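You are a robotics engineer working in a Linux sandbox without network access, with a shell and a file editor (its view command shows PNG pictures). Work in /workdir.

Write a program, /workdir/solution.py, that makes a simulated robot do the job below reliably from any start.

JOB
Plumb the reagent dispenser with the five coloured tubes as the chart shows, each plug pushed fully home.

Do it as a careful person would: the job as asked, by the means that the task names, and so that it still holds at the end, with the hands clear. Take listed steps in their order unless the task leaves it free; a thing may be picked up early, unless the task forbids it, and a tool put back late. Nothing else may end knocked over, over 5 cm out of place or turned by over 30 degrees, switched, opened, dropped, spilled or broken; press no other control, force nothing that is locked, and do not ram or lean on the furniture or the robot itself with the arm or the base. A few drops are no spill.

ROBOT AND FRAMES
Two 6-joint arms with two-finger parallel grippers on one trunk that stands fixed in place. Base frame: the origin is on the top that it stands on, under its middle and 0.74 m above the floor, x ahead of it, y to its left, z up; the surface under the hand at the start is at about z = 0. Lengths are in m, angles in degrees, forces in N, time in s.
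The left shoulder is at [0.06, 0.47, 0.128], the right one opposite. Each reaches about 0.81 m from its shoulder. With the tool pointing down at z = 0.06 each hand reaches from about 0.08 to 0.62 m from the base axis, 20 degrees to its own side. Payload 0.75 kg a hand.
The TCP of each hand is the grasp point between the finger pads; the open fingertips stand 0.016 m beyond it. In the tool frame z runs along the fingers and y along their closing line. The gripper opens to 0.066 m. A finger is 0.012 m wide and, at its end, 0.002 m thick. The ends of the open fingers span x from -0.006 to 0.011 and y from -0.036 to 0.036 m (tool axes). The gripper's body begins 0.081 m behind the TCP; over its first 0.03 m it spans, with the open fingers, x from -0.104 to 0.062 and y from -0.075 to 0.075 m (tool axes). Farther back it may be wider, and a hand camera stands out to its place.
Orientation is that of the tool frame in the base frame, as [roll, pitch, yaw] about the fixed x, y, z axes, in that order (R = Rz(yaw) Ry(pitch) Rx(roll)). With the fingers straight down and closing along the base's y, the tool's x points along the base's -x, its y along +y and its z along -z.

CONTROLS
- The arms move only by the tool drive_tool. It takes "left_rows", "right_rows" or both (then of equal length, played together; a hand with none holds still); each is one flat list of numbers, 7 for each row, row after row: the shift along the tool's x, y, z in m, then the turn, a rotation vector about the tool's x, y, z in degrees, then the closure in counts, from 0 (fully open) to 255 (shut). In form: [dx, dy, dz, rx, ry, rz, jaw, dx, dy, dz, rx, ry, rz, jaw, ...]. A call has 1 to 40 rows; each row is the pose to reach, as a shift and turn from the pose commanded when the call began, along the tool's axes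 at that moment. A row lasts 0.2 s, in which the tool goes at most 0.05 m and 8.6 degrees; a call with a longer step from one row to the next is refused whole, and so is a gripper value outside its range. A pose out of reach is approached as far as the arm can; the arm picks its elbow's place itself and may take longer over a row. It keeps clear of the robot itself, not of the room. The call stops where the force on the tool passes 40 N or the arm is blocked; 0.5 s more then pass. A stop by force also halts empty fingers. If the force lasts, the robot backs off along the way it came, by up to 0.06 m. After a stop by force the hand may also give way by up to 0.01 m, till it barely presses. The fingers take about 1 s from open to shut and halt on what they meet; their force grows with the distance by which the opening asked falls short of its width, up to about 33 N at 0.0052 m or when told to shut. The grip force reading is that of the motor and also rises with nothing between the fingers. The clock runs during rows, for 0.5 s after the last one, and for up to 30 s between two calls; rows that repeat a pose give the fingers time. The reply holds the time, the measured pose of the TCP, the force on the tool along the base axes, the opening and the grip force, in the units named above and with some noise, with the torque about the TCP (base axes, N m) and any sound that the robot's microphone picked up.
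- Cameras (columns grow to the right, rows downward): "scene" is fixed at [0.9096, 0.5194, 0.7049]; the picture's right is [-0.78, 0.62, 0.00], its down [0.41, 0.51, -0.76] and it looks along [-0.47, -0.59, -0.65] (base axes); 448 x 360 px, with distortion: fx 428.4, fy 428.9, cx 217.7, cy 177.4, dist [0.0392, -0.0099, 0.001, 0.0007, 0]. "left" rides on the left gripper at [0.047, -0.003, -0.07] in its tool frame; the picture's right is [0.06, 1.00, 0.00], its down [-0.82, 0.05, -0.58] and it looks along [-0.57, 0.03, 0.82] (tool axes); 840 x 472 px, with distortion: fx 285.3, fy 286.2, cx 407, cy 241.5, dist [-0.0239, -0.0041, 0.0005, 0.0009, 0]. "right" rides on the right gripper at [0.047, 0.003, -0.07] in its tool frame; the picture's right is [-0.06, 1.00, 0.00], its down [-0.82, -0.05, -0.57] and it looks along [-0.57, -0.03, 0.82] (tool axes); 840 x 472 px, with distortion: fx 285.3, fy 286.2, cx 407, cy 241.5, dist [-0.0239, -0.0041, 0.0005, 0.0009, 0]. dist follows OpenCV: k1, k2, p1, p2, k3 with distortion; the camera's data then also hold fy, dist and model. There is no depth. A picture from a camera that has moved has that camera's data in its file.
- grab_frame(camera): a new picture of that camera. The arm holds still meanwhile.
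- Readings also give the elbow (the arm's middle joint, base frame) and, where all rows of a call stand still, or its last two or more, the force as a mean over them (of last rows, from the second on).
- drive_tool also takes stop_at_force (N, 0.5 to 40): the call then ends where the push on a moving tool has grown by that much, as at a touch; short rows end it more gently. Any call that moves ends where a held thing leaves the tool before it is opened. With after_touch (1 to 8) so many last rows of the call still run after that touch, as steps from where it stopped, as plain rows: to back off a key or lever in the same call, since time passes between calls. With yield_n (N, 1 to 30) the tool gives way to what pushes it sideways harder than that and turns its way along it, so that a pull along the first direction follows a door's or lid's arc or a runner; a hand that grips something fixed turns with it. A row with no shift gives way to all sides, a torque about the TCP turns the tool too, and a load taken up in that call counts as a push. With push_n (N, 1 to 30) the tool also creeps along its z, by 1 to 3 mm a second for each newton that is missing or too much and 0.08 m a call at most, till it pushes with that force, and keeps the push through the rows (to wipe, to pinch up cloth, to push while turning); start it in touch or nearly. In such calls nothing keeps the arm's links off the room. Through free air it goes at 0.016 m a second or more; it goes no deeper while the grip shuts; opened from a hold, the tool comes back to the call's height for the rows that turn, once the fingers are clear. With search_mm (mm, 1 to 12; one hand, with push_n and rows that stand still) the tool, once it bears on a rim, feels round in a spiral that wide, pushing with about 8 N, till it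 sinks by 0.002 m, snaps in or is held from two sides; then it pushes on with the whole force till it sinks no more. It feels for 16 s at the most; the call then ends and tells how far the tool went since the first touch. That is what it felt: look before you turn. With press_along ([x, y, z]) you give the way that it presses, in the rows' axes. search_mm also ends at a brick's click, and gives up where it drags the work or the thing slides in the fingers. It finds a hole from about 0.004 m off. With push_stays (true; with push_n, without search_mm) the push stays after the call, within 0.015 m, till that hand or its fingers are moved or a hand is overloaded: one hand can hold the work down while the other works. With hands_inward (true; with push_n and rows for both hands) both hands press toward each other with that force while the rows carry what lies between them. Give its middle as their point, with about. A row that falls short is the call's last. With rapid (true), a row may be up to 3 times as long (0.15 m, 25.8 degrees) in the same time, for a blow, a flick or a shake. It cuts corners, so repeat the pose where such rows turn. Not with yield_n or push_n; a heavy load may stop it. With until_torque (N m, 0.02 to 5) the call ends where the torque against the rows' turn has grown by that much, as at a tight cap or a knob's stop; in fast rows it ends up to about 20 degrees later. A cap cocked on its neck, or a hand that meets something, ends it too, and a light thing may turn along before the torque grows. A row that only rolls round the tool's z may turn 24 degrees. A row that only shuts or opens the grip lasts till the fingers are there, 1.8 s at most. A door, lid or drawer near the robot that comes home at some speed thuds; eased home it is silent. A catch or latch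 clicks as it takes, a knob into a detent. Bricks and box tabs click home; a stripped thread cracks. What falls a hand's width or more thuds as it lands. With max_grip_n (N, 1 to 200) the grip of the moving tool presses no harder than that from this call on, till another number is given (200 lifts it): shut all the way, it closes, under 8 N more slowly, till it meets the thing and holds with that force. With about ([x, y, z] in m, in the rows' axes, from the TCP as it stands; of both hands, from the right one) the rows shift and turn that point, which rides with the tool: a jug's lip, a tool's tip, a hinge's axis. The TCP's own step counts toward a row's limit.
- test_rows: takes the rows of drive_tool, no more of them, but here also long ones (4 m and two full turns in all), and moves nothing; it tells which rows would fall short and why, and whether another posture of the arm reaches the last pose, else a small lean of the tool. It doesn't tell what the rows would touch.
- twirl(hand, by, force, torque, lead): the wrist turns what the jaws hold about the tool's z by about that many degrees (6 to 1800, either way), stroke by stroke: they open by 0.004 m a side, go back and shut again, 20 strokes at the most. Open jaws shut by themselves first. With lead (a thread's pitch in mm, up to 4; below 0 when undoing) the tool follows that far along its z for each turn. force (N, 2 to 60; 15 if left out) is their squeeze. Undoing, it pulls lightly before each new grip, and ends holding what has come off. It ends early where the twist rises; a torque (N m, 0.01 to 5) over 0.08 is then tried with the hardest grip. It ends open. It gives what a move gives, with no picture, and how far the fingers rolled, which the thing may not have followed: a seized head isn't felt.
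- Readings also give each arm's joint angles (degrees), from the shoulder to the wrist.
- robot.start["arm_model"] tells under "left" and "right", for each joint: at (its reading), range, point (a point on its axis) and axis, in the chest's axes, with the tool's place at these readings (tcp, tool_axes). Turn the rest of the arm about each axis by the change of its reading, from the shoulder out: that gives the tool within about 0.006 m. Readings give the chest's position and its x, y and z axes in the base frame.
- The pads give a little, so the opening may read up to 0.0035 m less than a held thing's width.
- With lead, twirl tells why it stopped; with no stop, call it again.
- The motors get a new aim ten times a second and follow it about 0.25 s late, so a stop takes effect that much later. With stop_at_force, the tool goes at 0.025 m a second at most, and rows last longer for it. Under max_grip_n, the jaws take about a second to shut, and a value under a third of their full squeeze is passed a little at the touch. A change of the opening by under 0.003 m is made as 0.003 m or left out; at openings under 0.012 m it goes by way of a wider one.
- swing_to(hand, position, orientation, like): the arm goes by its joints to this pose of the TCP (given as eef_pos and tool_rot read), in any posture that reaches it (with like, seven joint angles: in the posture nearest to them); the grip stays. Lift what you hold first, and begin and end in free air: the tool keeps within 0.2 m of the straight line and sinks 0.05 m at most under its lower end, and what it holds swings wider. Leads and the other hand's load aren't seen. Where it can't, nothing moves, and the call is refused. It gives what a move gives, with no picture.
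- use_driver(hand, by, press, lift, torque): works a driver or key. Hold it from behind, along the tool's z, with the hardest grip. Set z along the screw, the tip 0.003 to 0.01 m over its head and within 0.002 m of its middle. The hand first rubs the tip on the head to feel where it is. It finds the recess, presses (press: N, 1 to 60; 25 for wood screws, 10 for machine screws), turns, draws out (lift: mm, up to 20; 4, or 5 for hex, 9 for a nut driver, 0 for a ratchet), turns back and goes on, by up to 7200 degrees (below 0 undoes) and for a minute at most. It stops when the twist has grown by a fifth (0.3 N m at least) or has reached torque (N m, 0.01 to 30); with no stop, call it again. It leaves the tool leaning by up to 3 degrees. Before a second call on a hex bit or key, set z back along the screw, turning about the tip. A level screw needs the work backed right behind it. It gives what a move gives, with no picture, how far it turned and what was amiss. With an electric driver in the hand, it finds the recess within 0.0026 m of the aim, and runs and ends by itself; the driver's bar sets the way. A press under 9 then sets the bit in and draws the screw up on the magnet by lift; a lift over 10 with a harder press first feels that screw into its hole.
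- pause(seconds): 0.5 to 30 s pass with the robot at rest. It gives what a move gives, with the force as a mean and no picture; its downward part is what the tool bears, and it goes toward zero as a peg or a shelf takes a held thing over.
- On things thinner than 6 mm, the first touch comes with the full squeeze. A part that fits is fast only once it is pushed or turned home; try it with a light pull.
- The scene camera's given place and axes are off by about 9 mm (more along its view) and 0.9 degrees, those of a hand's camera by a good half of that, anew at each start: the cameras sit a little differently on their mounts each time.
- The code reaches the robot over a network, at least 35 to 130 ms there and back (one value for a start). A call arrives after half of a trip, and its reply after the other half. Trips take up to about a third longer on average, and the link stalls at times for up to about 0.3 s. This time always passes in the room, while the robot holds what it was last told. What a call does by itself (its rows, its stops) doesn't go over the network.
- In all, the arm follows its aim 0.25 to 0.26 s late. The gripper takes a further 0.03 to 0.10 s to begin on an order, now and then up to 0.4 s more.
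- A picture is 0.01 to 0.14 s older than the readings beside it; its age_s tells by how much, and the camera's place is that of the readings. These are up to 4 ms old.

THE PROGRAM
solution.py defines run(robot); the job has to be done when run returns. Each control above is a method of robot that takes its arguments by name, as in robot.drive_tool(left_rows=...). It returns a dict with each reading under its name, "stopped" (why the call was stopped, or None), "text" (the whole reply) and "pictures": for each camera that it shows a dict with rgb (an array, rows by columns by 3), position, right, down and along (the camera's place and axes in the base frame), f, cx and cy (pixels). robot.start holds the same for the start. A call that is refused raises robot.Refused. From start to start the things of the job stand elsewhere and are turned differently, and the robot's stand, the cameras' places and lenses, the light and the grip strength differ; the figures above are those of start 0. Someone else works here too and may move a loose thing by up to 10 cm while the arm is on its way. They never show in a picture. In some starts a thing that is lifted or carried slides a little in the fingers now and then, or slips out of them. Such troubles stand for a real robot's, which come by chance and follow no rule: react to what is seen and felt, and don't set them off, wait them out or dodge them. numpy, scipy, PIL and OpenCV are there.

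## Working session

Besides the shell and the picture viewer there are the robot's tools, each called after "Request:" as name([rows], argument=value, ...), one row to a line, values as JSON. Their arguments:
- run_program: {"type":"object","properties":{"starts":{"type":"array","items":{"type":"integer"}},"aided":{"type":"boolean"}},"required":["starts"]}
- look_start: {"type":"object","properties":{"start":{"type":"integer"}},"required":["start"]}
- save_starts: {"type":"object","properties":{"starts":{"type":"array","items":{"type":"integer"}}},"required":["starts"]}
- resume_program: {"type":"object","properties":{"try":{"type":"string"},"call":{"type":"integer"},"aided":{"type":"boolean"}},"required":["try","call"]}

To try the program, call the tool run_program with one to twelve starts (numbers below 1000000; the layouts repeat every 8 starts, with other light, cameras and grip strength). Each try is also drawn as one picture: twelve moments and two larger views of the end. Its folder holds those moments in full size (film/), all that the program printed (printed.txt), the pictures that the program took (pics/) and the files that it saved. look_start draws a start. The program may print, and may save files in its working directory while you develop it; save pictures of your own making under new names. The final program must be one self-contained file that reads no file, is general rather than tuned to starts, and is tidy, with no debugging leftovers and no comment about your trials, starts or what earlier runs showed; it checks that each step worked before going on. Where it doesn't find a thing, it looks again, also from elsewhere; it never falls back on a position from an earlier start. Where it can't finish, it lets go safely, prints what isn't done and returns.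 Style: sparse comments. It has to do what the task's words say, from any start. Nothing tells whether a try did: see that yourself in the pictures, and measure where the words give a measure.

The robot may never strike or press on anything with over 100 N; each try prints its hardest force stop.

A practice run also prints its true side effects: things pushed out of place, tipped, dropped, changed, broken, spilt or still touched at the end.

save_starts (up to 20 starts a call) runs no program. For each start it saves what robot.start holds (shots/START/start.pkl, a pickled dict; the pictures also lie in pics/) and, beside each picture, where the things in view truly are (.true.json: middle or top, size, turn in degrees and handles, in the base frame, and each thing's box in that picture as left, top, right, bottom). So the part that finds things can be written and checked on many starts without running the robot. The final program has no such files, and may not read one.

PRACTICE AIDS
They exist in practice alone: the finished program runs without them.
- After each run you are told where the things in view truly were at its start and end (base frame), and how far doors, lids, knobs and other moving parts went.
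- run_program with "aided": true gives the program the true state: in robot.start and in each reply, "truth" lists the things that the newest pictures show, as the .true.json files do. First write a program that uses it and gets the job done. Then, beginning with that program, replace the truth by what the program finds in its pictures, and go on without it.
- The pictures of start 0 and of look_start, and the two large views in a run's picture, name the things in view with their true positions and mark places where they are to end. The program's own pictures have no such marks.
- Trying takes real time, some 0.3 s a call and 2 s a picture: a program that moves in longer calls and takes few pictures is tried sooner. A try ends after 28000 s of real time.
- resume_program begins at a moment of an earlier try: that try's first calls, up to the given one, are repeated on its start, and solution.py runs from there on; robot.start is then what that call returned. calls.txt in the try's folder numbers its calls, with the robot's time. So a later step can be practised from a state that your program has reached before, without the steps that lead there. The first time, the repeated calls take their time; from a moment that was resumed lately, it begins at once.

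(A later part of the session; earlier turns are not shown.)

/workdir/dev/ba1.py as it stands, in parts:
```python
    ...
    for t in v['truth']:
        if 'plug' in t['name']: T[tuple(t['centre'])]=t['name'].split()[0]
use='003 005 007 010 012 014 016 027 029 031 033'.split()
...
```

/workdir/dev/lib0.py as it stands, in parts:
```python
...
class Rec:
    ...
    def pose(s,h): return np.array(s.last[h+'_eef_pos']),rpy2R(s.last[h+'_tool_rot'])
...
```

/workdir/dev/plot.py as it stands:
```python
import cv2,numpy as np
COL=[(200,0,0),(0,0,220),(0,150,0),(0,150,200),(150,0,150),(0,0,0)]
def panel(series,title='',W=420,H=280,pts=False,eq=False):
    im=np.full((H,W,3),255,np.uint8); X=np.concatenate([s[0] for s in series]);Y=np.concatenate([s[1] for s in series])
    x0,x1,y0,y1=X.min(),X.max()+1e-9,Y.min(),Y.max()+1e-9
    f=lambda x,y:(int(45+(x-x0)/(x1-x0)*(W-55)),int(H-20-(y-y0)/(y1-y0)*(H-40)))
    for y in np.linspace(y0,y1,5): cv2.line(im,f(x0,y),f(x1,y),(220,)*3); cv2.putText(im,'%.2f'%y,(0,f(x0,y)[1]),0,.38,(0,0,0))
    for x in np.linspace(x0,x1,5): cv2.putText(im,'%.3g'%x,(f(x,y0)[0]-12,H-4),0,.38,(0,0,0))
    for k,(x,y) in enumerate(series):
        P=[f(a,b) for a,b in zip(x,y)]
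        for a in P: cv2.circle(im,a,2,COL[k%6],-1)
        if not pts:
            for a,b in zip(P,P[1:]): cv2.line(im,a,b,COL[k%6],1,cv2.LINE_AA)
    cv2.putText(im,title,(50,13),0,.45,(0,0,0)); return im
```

View /workdir/tmp/m.png

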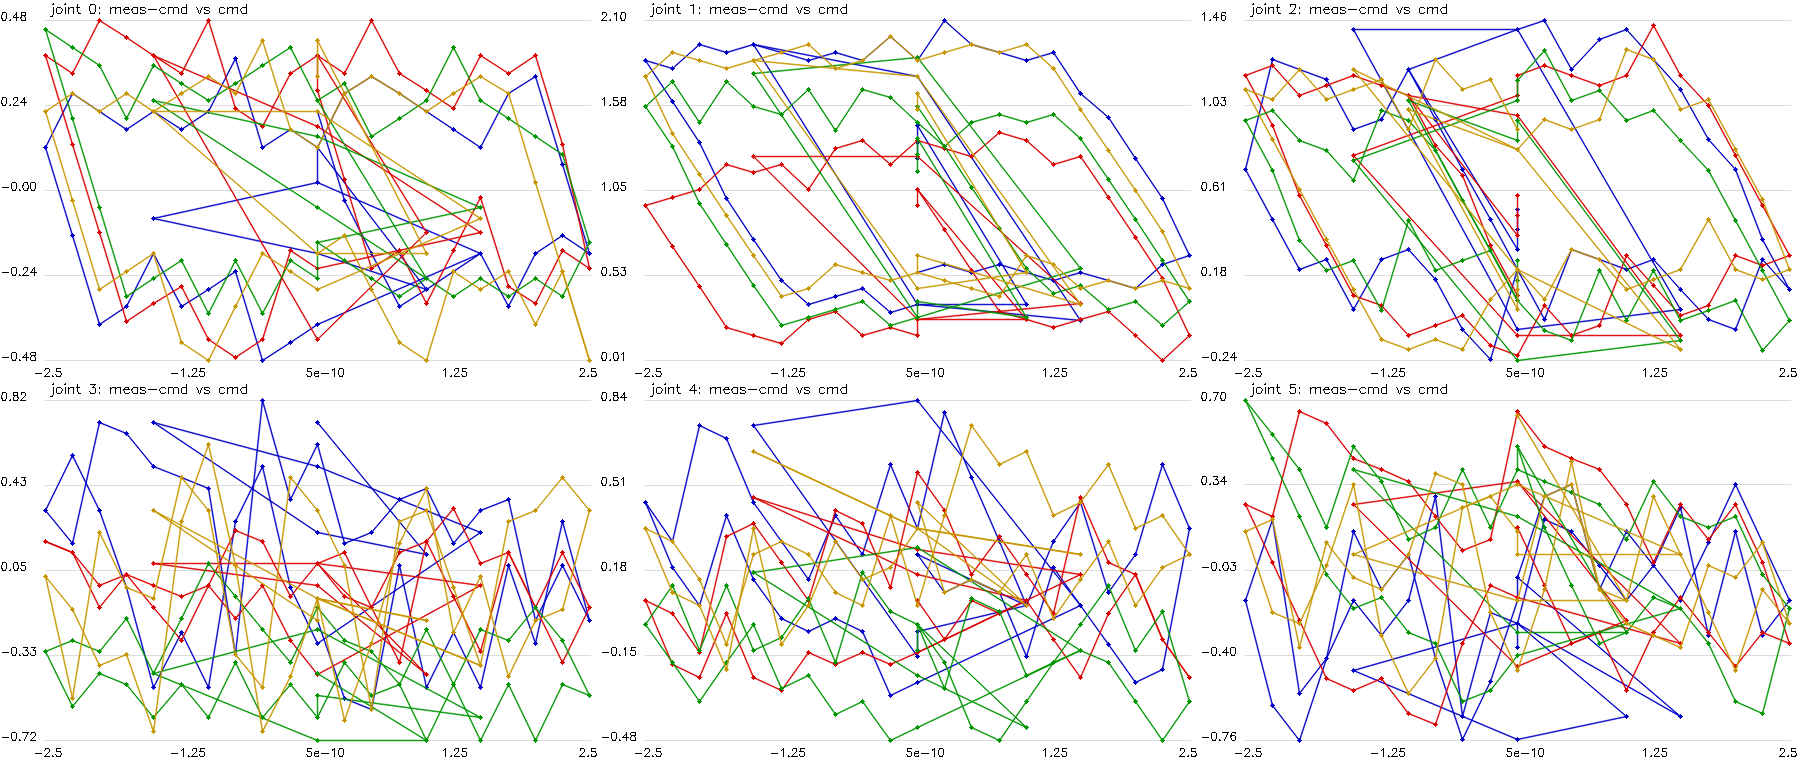

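```bash
cd /workdir/dev && sed -i "s/if 'plug' in t\['name'\]:/if 'plug' in t['name'] and 'box' in t:/" t4.py && python3 t4.py
```

```text
[  0.9381   0.9909   0.9087 163.    ] [  1.0847   1.0244   1.0612 252.6667]
red 80 [[0.03, 1.44, 2.94, 4.62, 135.17], [0.54, 0.57, 0.68, 0.75, 0.8], [0.48, 0.59, 0.74, 0.86, 0.95]]
red 80 [[0.74, 1.24, 2.27, 3.16, 134.43], [0.54, 0.58, 0.67, 0.74, 0.79], [0.47, 0.58, 0.71, 0.87, 0.93]]
orange 106 [[20.94, 21.96, 23.57, 26.63, 212.63], [0.53, 0.64, 0.73, 0.83, 0.86], [0.6, 0.7, 0.89, 1.0, 1.0]]
orange 106 [[20.95, 21.94, 23.76, 26.06, 213.03], [0.54, 0.62, 0.72, 0.81, 0.85], [0.6, 0.69, 0.87, 0.99, 1.0]]
yellow 93 [[41.99, 43.35, 46.02, 129.07, 132.39], [0.45, 0.54, 0.75, 0.84, 0.87], [0.47, 0.53, 0.76, 0.92, 1.0]]
yellow 93 [[44.27, 45.18, 46.37, 131.93, 133.22], [0.48, 0.54, 0.73, 0.83, 0.86], [0.48, 0.53, 0.72, 0.91, 0.98]]
green 95 [[121.15, 127.17, 132.75, 135.81, 141.23], [0.44, 0.51, 0.62, 0.67, 0.7], [0.03, 0.4, 0.54, 0.71, 0.82]]
green 96 [[126.29, 133.08, 134.37, 135.51, 136.47], [0.46, 0.53, 0.63, 0.67, 0.7], [0.03, 0.4, 0.54, 0.72, 0.81]]
blue 104 [[219.63, 220.04, 221.0, 221.9, 222.54], [0.62, 0.68, 0.74, 0.77, 0.79], [0.48, 0.57, 0.72, 0.85, 0.96]]
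blue 104 [[220.62, 220.95, 221.62, 222.3, 223.02], [0.61, 0.7, 0.75, 0.78, 0.79], [0.51, 0.58, 0.75, 0.85, 1.01]]
```

View /workdir/tmp/m.png

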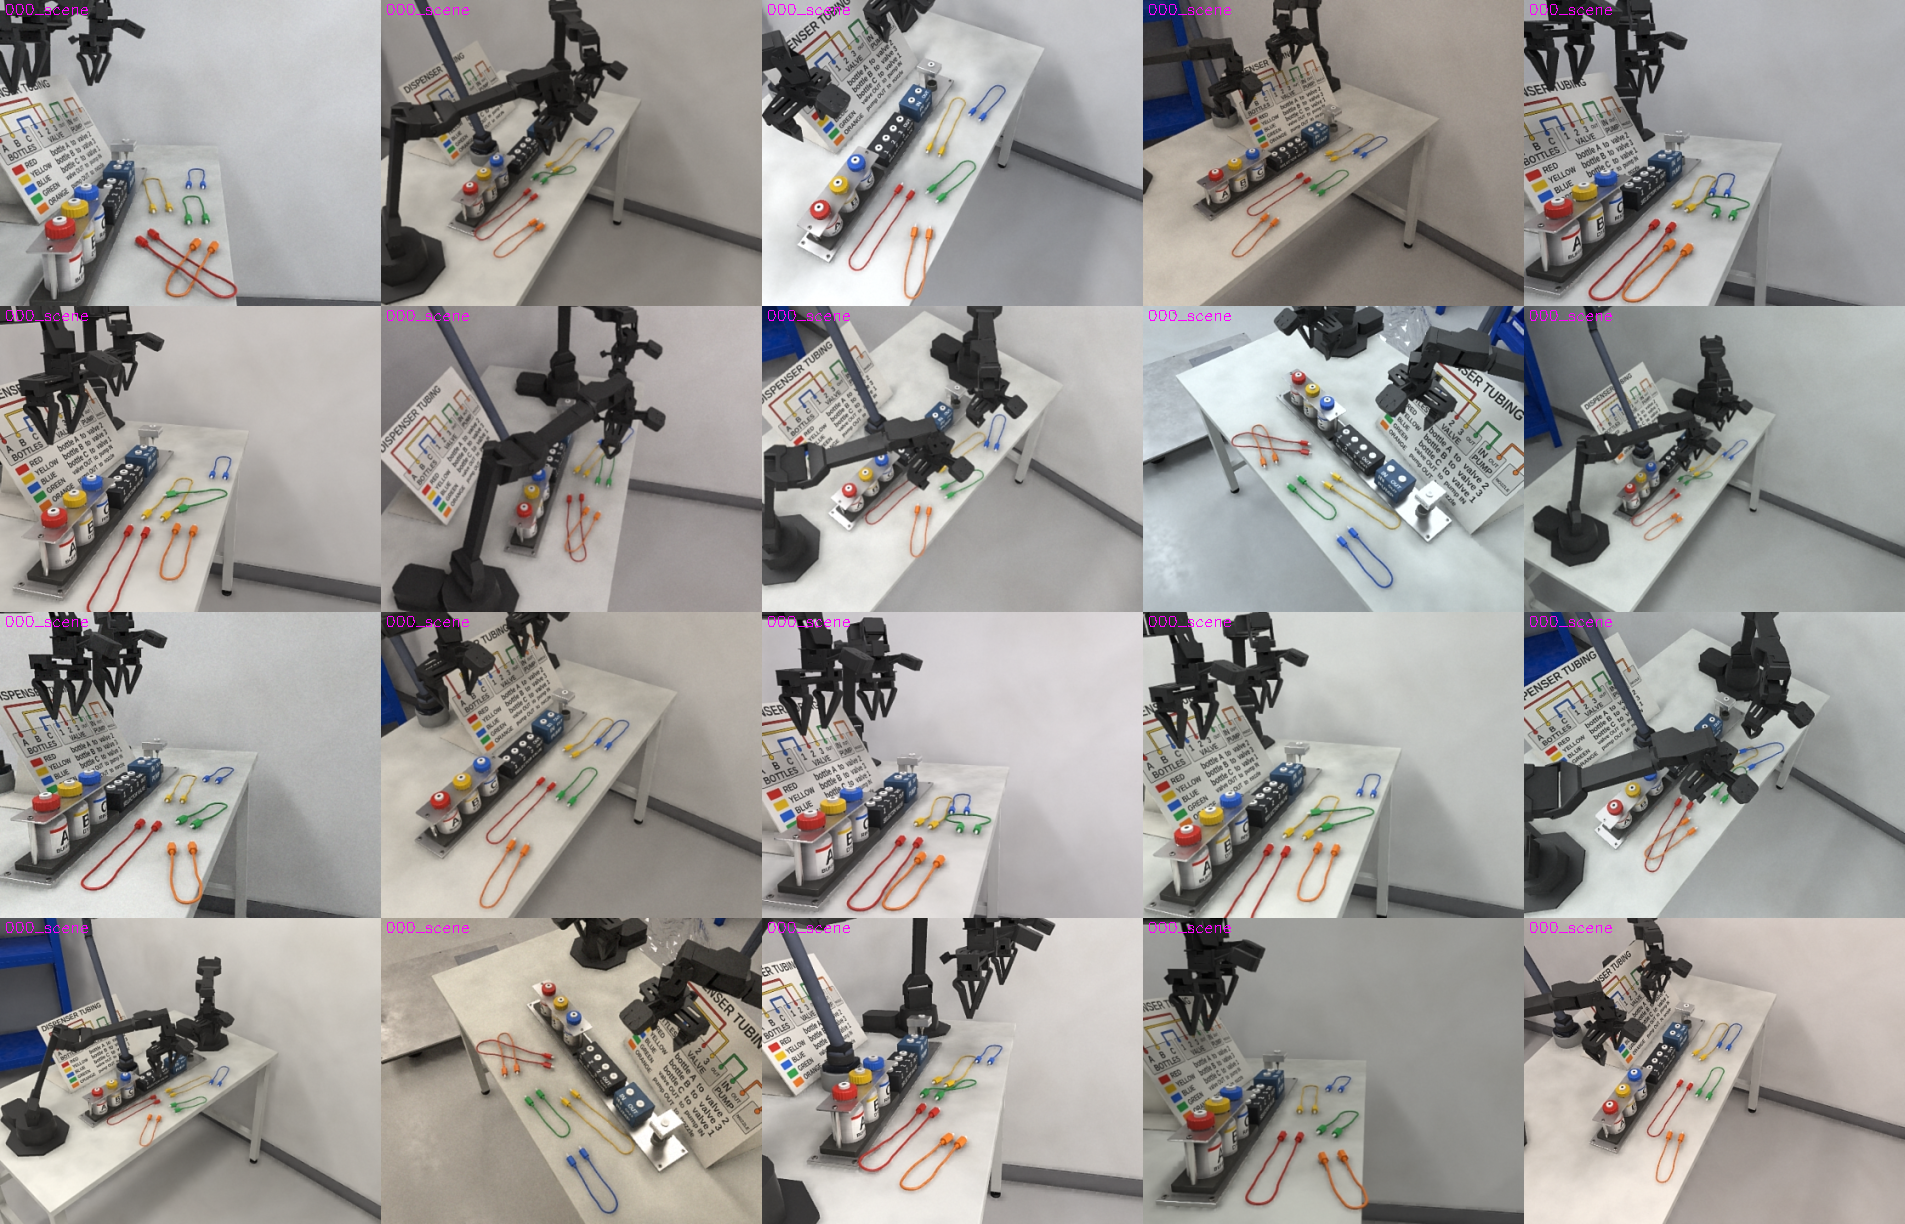

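```bash
mkdir -p /workdir/src && cd /workdir/src && cat > p1_geom.py <<'EOF'
"""Plumbs the reagent dispenser: five tubes, ten plugs, each pushed home and checked by eye."""
import copy
import itertools

import cv2
import numpy as np
from scipy import ndimage
from scipy.spatial.transform import Rotation

UP = np.array([0.0, 0.0, 1.0])
SIDES = ("left", "right")


# ---------------------------------------------------------------- geometry

def unit(v):
    v = np.asarray(v, float)
    return v / np.maximum(np.linalg.norm(v, axis=-1, keepdims=True), 1e-12)


def norm(v):
    return np.linalg.norm(v, axis=-1)


def turn(vector):
    return Rotation.from_rotvec(vector).as_matrix()


def turn_vector(matrix):
    return Rotation.from_matrix(matrix).as_rotvec()


def about(axis, degrees):
    a = np.radians(degrees)
    i, j = (axis + 1) % 3, (axis + 2) % 3
    m = np.zeros(np.shape(a) + (3, 3))
    m[..., axis, axis] = 1
    m[..., i, i] = m[..., j, j] = np.cos(a)
    m[..., j, i] = np.sin(a)
    m[..., i, j] = -np.sin(a)
    return m


def rx(degrees):
    return about(0, degrees)


def ry(degrees):
    return about(1, degrees)


def rz(degrees):
    return about(2, degrees)


def apply(matrix, v):
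    return np.einsum("...ij,...j->...i", matrix, v)


def heading(v):
    return np.degrees(np.arctan2(v[..., 1], v[..., 0]))


def level(degrees):
    return rz(degrees)[..., 0]


def wrap(degrees):
    return (degrees + 180) % 360 - 180


def angle(a, b):
    return np.degrees(np.arccos(np.clip(np.sum(unit(a) * unit(b), -1), -1, 1)))


def orthonormal(matrix):
    u, _, v = np.linalg.svd(matrix)
    return u @ v


def grid(**ranges):
    mesh = np.meshgrid(*ranges.values(), indexing="ij")
    return {name: m.ravel().astype(float) for name, m in zip(ranges, mesh)}


class Pose:
    """A rigid frame, or an array of them."""

    def __init__(self, p=(0, 0, 0), R=np.eye(3)):
        self.p, self.R = np.asarray(p, float), np.asarray(R, float)

    def __matmul__(self, other):
        return Pose(self.p + apply(self.R, other.p), self.R @ other.R)

    def __getitem__(self, index):
        return Pose(self.p[index], self.R[index])

    def inverse(self):
        back = np.swapaxes(self.R, -1, -2)
        return Pose(-apply(back, self.p), back)

    def out(self, points):
        return self.p + np.asarray(points, float) @ self.R.T

    def into(self, points):
        return (np.asarray(points, float) - self.p) @ self.R

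    def shifted(self, v):
        return Pose(self.p + v, self.R)

    def nudged(self, step):
        return Pose(self.p + step[:3], turn(step[3:6]) @ self.R)

    def step_to(self, other):
        return np.r_[other.p - self.p, turn_vector(other.R @ self.R.T)]

    def line_to(self, other, shift=0.01, degrees=3.0):
        step = self.step_to(other)
        count = int(np.ceil(max(norm(step[:3]) / shift, np.degrees(norm(step[3:])) / degrees, 1)))
        part = np.arange(1, count + 1)[:, None] / count
        return Pose(self.p + part * step[:3], turn(part * step[3:]) @ self.R)


class Box:
    def __init__(self, x, y, z, frame=Pose()):
        self.lo, self.hi = np.array([x, y, z], float).T
        self.frame = frame

    def placed(self, frame):
        return Box(*zip(self.lo, self.hi), frame @ self.frame)

    def distance(self, points):
        d = np.abs(self.frame.into(points) - (self.lo + self.hi) / 2) - (self.hi - self.lo) / 2
        return norm(np.maximum(d, 0)) + np.minimum(d.max(-1), 0)

    def hides(self, eye, points):
        o = self.frame.into(eye)
        d = self.frame.into(points) - o
        d = np.where(np.abs(d) < 1e-9, 1e-9, d)
        a, b = (self.lo + 5e-4 - o) / d, (self.hi - 5e-4 - o) / d
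        near, far = np.minimum(a, b).max(-1), np.maximum(a, b).min(-1)
        return (near < far) & (near < 1) & (far > 0)


class Post:
    """A cylinder along the z axis of its frame."""

    def __init__(self, xy, radius, z, frame=Pose()):
        self.xy, self.radius, self.z, self.frame = np.array(xy, float), radius, np.array(z, float), frame

    def placed(self, frame):
        return Post(self.xy, self.radius, self.z, frame @ self.frame)

    def distance(self, points):
        p = self.frame.into(points)
        side = norm(p[..., :2] - self.xy) - self.radius
        end = np.maximum(self.z[0] - p[..., 2], p[..., 2] - self.z[1])
        return np.hypot(np.maximum(side, 0), np.maximum(end, 0)) + np.minimum(np.maximum(side, end), 0)

    def hides(self, eye, points):
        o = self.frame.into(eye)
        d = self.frame.into(points) - o
        off = o[:2] - self.xy
        a = np.maximum(np.sum(d[..., :2] ** 2, -1), 1e-12)
        b = d[..., :2] @ off
        disc = b * b - a * (off @ off - (self.radius - 3e-4) ** 2)
        root = np.sqrt(np.maximum(disc, 0))
        dz = np.where(np.abs(d[..., 2]) < 1e-9, 1e-9, d[..., 2])
        t0, t1 = (self.z[0] + 3e-4 - o[2]) / dz, (self.z[1] - 3e-4 - o[2]) / dz
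        near = np.maximum((-b - root) / a, np.minimum(t0, t1))
        far = np.minimum((-b + root) / a, np.maximum(t0, t1))
        return (disc > 0) & (near < far) & (near < 1) & (far > 0)


def distance_to(solids, points):
    d = np.full(np.shape(points)[:-1], 1.0)
    for solid in solids:
        d = np.minimum(d, solid.distance(points))
    return d


def hidden_by(solids, eye, points):
    hidden = np.zeros(np.shape(points)[:-1], bool)
    for solid in solids:
        hidden |= solid.hides(eye, points)
    return hidden


# ---------------------------------------------------------------- arm geometry

UPPER_ARM = np.array([0.0596, 0.0, 0.3])
FOREARM = 0.3
HAND = 0.2
REAL_JOINTS = [0, 1, 3, 4, 5, 6]
FULL_GAP = 0.066


class Chain:
    """Kinematics of one arm, for arrays of postures; only the wrist-bent-down branch is used."""

    def __init__(self, start, side):
        model = start["arm_model"][side]
        self.sign = np.sign(model["axis"][0][2])
        self.shoulder = np.array(model["point"][1]) + start["chest position"]
        self.low, self.high = np.array(model["range"])[REAL_JOINTS].T + [[4.0], [-4.0]]
        self.low[2], self.low[4] = 22.0, 14.0

    def links(self, q):
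        q = np.asarray(q, float)
        upper = rz(self.sign * q[..., 0]) @ ry(q[..., 1])
        fore = upper @ ry(q[..., 2])
        rolled = fore @ rz(self.sign * q[..., 3])
        R = rolled @ ry(q[..., 4]) @ rz(self.sign * q[..., 5])
        elbow = self.shoulder + upper @ UPPER_ARM
        wrist = elbow + FOREARM * fore[..., 2]
        return upper, rolled, elbow, wrist, Pose(wrist + HAND * R[..., 2], R)

    def tool(self, q):
        return self.links(q)[-1]

    def solve(self, pose):
        """Joint angles for the pose(s); NaN where out of reach."""
        w = pose.p - HAND * pose.R[..., 2] - self.shoulder
        upper = norm(UPPER_ARM)
        crank = np.degrees(np.arctan2(UPPER_ARM[0], UPPER_ARM[2]))
        cosine = (np.sum(w * w, -1) - upper ** 2 - FOREARM ** 2) / (2 * upper * FOREARM)
        bend = np.arccos(np.where(np.abs(cosine) < 1, cosine, np.nan))
        lean = np.arctan2(norm(w[..., :2]), w[..., 2]) - np.arctan2(FOREARM * np.sin(bend), upper + FOREARM * np.cos(bend))
        lean, bend = np.degrees(lean) - crank, np.degrees(bend) + crank
        m = np.swapaxes(rz(heading(w)) @ ry(lean + bend), -1, -2) @ pose.R
        return np.stack([self.sign * heading(w), lean, bend,
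                         self.sign * np.degrees(np.arctan2(m[..., 1, 2], m[..., 0, 2])),
                         np.degrees(np.arccos(np.clip(m[..., 2, 2], -1, 1))),
                         self.sign * np.degrees(np.arctan2(m[..., 2, 1], -m[..., 2, 0]))], -1)

    def slack(self, q):
        """Degrees to the nearest joint limit."""
        return np.nan_to_num(np.minimum(q - self.low, self.high - q).min(-1), nan=-180.0)

    def spheres(self, q, gap):
        """Centres and radii of spheres that cover the arm, without the fingertips."""
        upper, _, elbow, wrist, tool = self.links(q)
        hand, radii = hand_spheres(gap)
        hand = tool.p[..., None, :] + hand @ np.swapaxes(tool.R, -1, -2)
        fore = wrist[..., None, :] + np.linspace(0, 1, 9)[:, None] * (elbow - wrist)[..., None, :]
        rod = self.shoulder + np.linspace(0.12, 0.3, 6)[:, None] * upper[..., None, :, 2]
        return np.concatenate([hand, fore, rod], -2), np.r_[radii, [0.04] * 7, 0.05, 0.055, [0.04] * 5, 0.05]


def hand_spheres(gap):
    parts = []
    for s in (-1, 1):
        for x, y, z, r in ((0.008, 0.009, -0.012, 0.009), (0.011, 0.013, -0.027, 0.011),
                           (0.016, 0.016, -0.043, 0.012), (0.012, 0.016, -0.06, 0.013)):
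            parts += [(t * x, s * (gap / 2 + y), z, r) for t in (-1, 1)]
        parts += [(t * 0.016, s * y, -0.084, 0.013) for t in (-1, 1) for y in (0.012, 0.039, 0.066)]
        parts += [(x, s * 0.015, z, 0.015) for x, z in ((-0.092, -0.107), (-0.07, -0.118))]
    parts += [(0.048, 0, -0.081, 0.014), (-0.045, 0, -0.125, 0.015)]
    parts += [(0, 0, z, 0.036) for z in (-0.115, -0.145, -0.172)]
    parts = np.array(parts)
    return parts[:, :3], parts[:, 3]
EOF
cat > p2_model.py <<'EOF'


# ---------------------------------------------------------------- the things, in their own frames

# Dispenser frame: on the table under the row of ports, x to its front, y from the bottles to the nozzle.
PORTS = {"A": (-0.293, 0.119), "B": (-0.225, 0.119), "C": (-0.157, 0.119),
         "1": (-0.074, 0.060), "2": (-0.038, 0.060), "3": (-0.002, 0.060), "valve OUT": (0.034, 0.060),
         "pump IN": (0.100, 0.072), "pump OUT": (0.140, 0.072), "nozzle": (0.222, 0.106)}
COLLAR_RADIUS, COLLAR_HEIGHT, BORE_RADIUS = 0.0095, 0.005, 0.0034
CAP_RADIUS, CAP_Z = 0.021, (0.099, 0.114)
PLATE = Box((-0.045, 0.045), (-0.36, 0.284), (0, 0.005))
VALVE = Box((-0.03, 0.03), (-0.095, 0.055), (0.005, 0.055))
PUMP = Box((-0.03, 0.03), (0.078, 0.162), (0.005, 0.067))
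RACK = Box((-0.03, 0.03), (-0.338, -0.112), (0.005, 0.097))
NOZZLE_HEAD = Box((-0.037, 0.021), (0.202, 0.242), (0.085, 0.101))
NOZZLE_STAND = Box((-0.037, 0.018), (0.206, 0.238), (0.005, 0.085))
CAPS = [Post((0, PORTS[name][0]), CAP_RADIUS, CAP_Z) for name in "ABC"]
COLLARS = [Post((0, y), COLLAR_RADIUS, (z - COLLAR_HEIGHT, z)) for y, z in PORTS.values()]
DISPENSER = [PLATE, VALVE, PUMP, RACK, NOZZLE_HEAD, NOZZLE_STAND] + CAPS + COLLARS
MAST = Post((0, 0), 0.05, (0, 1.0))
EOF
cat > ../dev/core.py <<'EOF'
import glob
for _f in sorted(glob.glob('/workdir/src/p*.py')): exec(compile(open(_f).read(),_f,'exec'),globals())
np.set_printoptions(precision=4,suppress=True,linewidth=170)
import pickle,json,time
EOF
cat > ../dev/collect.py <<'EOF'
from core import *
def run(robot):
    st=robot.start; last=dict(st); log=[]
    bx=[t for t in st['truth'] if 'bottle' in t['name'] or 'chart' in t['name']][0]
    F=Pose([.125,.05,0]) if bx['centre'][0]<.13 else Pose([.375,0,0])
    W=[s.placed(F) for s in DISPENSER]+[MAST,Box((-1,1),(-1,1),(-1,.015))]
    if F.p[0]>.2: W+=[Box((-.2,0),(-.15,.4),(-.1,.31),Pose([.3,0,0],ry(-26)))]
    ch={s:Chain(st,s) for s in SIDES}; rng=np.random.default_rng(int(st['left_eef_pos'][0]*1e4))
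    Q=lambda s:np.array(last[s+'_joint angles'])[REAL_JOINTS]
    def clear(s,q,other=None):
        c,r=ch[s].spheres(q,.066); d=(distance_to(W,c)-r).min(-1)
        o='left' if s=='right' else 'right'; c2,r2=ch[o].spheres(Q(o),.066)
        return np.minimum(np.minimum(d,distance_to(W,ch[s].tool(q).p)-.03),(norm(c[...,None,:]-c2)-r[:,None]-r2).min((-1,-2))-.02)
    def go(s,q):
        t=ch[s].tool(q)
        r=robot.swing_to(hand=s,position=t.p.tolist(),orientation=Rotation.from_matrix(t.R).as_euler('xyz',degrees=True).tolist(),like=np.insert(q,2,0).tolist()); last.update(r)
    def look(s):
        r=robot.grab_frame(camera=s); log.append(dict(side=s,pic=r['pictures'][s],st={k:v for k,v in last.items() if k not in('pictures','text')},truth=r.get('truth')))
    park={s:ch[s].solve(Pose([.38,.42*(1 if s=='left' else -1),.25],ry(170))) for s in SIDES}
    for s in SIDES: look(s)
    for s in SIDES: go(s,park[s])
    for s in SIDES:
        n=0
        for it in range(20000):
            y=rng.uniform(-.15,.24) if s=='left' else rng.uniform(-.3,.12)
            aim=F.out([rng.uniform(0,.06),y,.05]); R=rz(rng.uniform(-180,180))@ry(rng.uniform(125,215))@rx(rng.uniform(-15,15))
            d=R@unit([-.3,0,.95]); eye=aim-d*rng.uniform(.14,.33); q=ch[s].solve(Pose(eye-R@[.047,0,-.07],R))
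            if ch[s].slack(q)<2: continue
            path=np.linspace(Q(s),q,25)
            if clear(s,q)<.04 or clear(s,path)[3:].min()<.035: continue
            try: go(s,q)
            except robot.Refused as e: continue
            look(s); n+=1
            if n>=26 and clear(s,np.linspace(Q(s),park[s],25))[3:].min()>.035: break
        go(s,park[s])
    pickle.dump(dict(log=log,start=st,F=F.p),open('cal.pkl','wb'))
EOF
cat > ../solution.py <<'EOF'
import sys; sys.path.insert(0,'/workdir/dev')
from collect import run
EOF
cd ../dev; python3 -c "
from core import *
st=pickle.load(open('../shots/0/start.pkl','rb'))
for s in SIDES:
    c=Chain(st,s); q=np.array(st[s+'_joint angles'])[REAL_JOINTS]; t=c.tool(q); print(t.p,st[s+'_eef_pos'],c.solve(t)-q, c.spheres(np.array([q,q]),.02)[0].shape)
"
```

```text
[0.3402 0.0969 0.2588] [0.3402, 0.0968, 0.2598] [ 0. -0.  0.  0.  0.  0.] (2, 52, 3)
[ 0.3142 -0.159   0.2344] [0.3144, -0.1592, 0.2347] [-0.  0.  0. -0.  0.  0.] (2, 52, 3)
```

Request:
run_program(starts=[9,7,2], aided=true)

```text
start 9: the program ran to its end; ended at 135 s after 110 calls; force stops 0; side effects: none; picture: runs/007_start9/film.png
truly, at the start (base frame, m): red tube middle [0.206, -0.223, 0.004]; red plug middle [0.25, -0.11, 0.007], turned -17.0 degrees; red plug middle [0.219, -0.098, 0.007], turned -13.0 degrees; yellow tube middle [0.262, 0.153, 0.003]; yellow plug middle [0.252, 0.033, 0.007], turned -48.0 degrees; yellow plug middle [0.219, 0.048, 0.007], turned -128.0 degrees; blue tube middle [0.327, 0.29, 0.003]; blue plug middle [0.333, 0.202, 0.007], turned -93.0 degrees; blue plug middle [0.298, 0.207, 0.007], turned -144.0 degrees; green tube middle [0.268, 0.033, 0.003]; green plug middle [0.243, -0.032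, 0.007], turned -37.0 degrees; green plug middle [0.207, -0.025, 0.007], turned -123.0 degrees; orange tube middle [0.279, -0.289, 0.003]; orange plug middle [0.322, -0.211, 0.007], turned -96.0 degrees; orange plug middle [0.296, -0.204, 0.007], turned -120.0 degrees; rinse bottle middle [0.125, -0.107, 0.064], turned 90.0 degrees
truly, at the end (base frame, m): red tube middle [0.206, -0.223, 0.004]; red plug middle [0.25, -0.11, 0.007], turned -17.0 degrees; red plug middle [0.219, -0.098, 0.007], turned -13.0 degrees; yellow tube middle [0.262, 0.153, 0.003]; yellow plug middle [0.252, 0.033, 0.007], turned -48.0 degrees; yellow plug middle [0.219, 0.048, 0.007], turned -128.0 degrees; blue tube middle [0.327, 0.29, 0.003]; blue plug middle [0.333, 0.202, 0.007], turned -93.0 degrees; blue plug middle [0.298, 0.207, 0.007], turned -144.0 degrees; green tube middle [0.268, 0.033, 0.003]; green plug middle [0.243, -0.032, 0.007], turned -37.0 degrees; green plug middle [0.207, -0.025, 0.007], turned -123.0 degrees; orange tube middle [0.279, -0.289, 0.003]; orange plug middle [0.322, -0.211, 0.007], turned -96.0 degrees; orange plug middle [0.296, -0.204, 0.007], turned -120.0 degrees; buffer bottle middle [0.125, -0.243, 0.064], turned 90.0 degrees

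start 7: the program ran to its end; ended at 130 s after 111 calls; force stops 0; side effects: none; picture: runs/007_start7/film.png
truly, at the start (base frame, m): red tube middle [0.201, -0.162, 0.003]; red plug middle [0.239, -0.047, 0.007], turned -106.0 degrees; red plug middle [0.204, -0.037, 0.007], turned -100.0 degrees; yellow tube middle [0.258, 0.144, 0.003]; yellow plug middle [0.252, 0.024, 0.007], turned -100.0 degrees; yellow plug middle [0.217, 0.033, 0.007], turned -108.0 degrees; blue tube middle [0.296, 0.29, 0.003]; blue plug middle [0.344, 0.215, 0.007], turned -66.0 degrees; blue plug middle [0.31, 0.202, 0.007], turned -65.0 degrees; green tube middle [0.344, 0.052, 0.003]; green plug middle [0.333, -0.032, 0.007], turned -108.0 degrees; green plug middle [0.299, -0.019, 0.007], turned -99.0 degrees; orange tube middle [0.346, -0.198, 0.003]; orange plug middle [0.316, -0.114, 0.007], turned -50.0 degrees; orange plug middle [0.285, -0.133, 0.007], turned -55.0 degrees; rinse bottle middle [0.125, -0.107, 0.064], turned 90.0 degrees
truly, at the end (base frame, m): red tube middle [0.201, -0.162, 0.003]; red plug middle [0.239, -0.047, 0.007], turned -106.0 degrees; red plug middle [0.204, -0.037, 0.007], turned -100.0 degrees; yellow tube middle [0.258, 0.144, 0.003]; yellow plug middle [0.252, 0.024, 0.007], turned -100.0 degrees; yellow plug middle [0.217, 0.033, 0.007], turned -108.0 degrees; blue tube middle [0.296, 0.29, 0.003]; blue plug middle [0.344, 0.215, 0.007], turned -66.0 degrees; blue plug middle [0.31, 0.202, 0.007], turned -65.0 degrees; green tube middle [0.344, 0.052, 0.003]; green plug middle [0.333, -0.032, 0.007], turned -108.0 degrees; green plug middle [0.299, -0.019, 0.007], turned -99.0 degrees; orange tube middle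 [0.346, -0.198, 0.003]; orange plug middle [0.316, -0.114, 0.007], turned -50.0 degrees; orange plug middle [0.285, -0.133, 0.007], turned -55.0 degrees; buffer bottle middle [0.125, -0.243, 0.064], turned 90.0 degrees

start 2: the program ran to its end; ended at 126 s after 110 calls; force stops 0; side effects: none; picture: runs/007_start2/film.png
truly, at the start (base frame, m): red tube middle [0.478, -0.254, 0.003]; red plug middle [0.501, -0.132, 0.007], turned -81.0 degrees; red plug middle [0.465, -0.13, 0.007], turned -81.0 degrees; yellow tube middle [0.48, 0.137, 0.003]; yellow plug middle [0.51, 0.022, 0.007], turned -68.0 degrees; yellow plug middle [0.475, 0.018, 0.007], turned -93.0 degrees; blue tube middle [0.556, 0.274, 0.003]; blue plug middle [0.562, 0.186, 0.007], turned -94.0 degrees; blue plug middle [0.526, 0.191, 0.007], turned -94.0 degrees; green tube middle [0.584, -0.021, 0.003]; green plug middle [0.574, -0.105, 0.007], turned -107.0 degrees; green plug middle [0.54, -0.093, 0.007], turned -98.0 degrees; orange tube middle [0.604, -0.29, 0.003]; orange plug middle [0.593, -0.202, 0.007], turned -63.0 degrees; orange plug middle [0.559, -0.214, 0.007], turned -66.0 degrees; tubing chart middle [0.171, 0.101, 0.133], turned 86.0 degrees
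truly, at the end (base frame, m): red tube middle [0.478, -0.254, 0.003]; red plug middle [0.501, -0.132, 0.007], turned -81.0 degrees; red plug middle [0.465, -0.13, 0.007], turned -81.0 degrees; yellow tube middle [0.48, 0.137, 0.003]; yellow plug middle [0.51, 0.022, 0.007], turned -68.0 degrees; yellow plug middle [0.475, 0.018, 0.007], turned -93.0 degrees; blue tube middle [0.556, 0.274, 0.003]; blue plug middle [0.562, 0.186, 0.007], turned -94.0 degrees; blue plug middle [0.526, 0.191, 0.007], turned -94.0 degrees; green tube middle [0.584, -0.021, 0.003]; green plug middle [0.574, -0.105, 0.007], turned -107.0 degrees; green plug middle [0.54, -0.093, 0.007], turned -98.0 degrees; orange tube middle [0.604, -0.29, 0.003]; orange plug middle [0.593, -0.202, 0.007], turned -63.0 degrees; orange plug middle [0.559, -0.214, 0.007], turned -66.0 degrees; buffer bottle middle [0.375, -0.293, 0.064], turned 90.0 degrees
```

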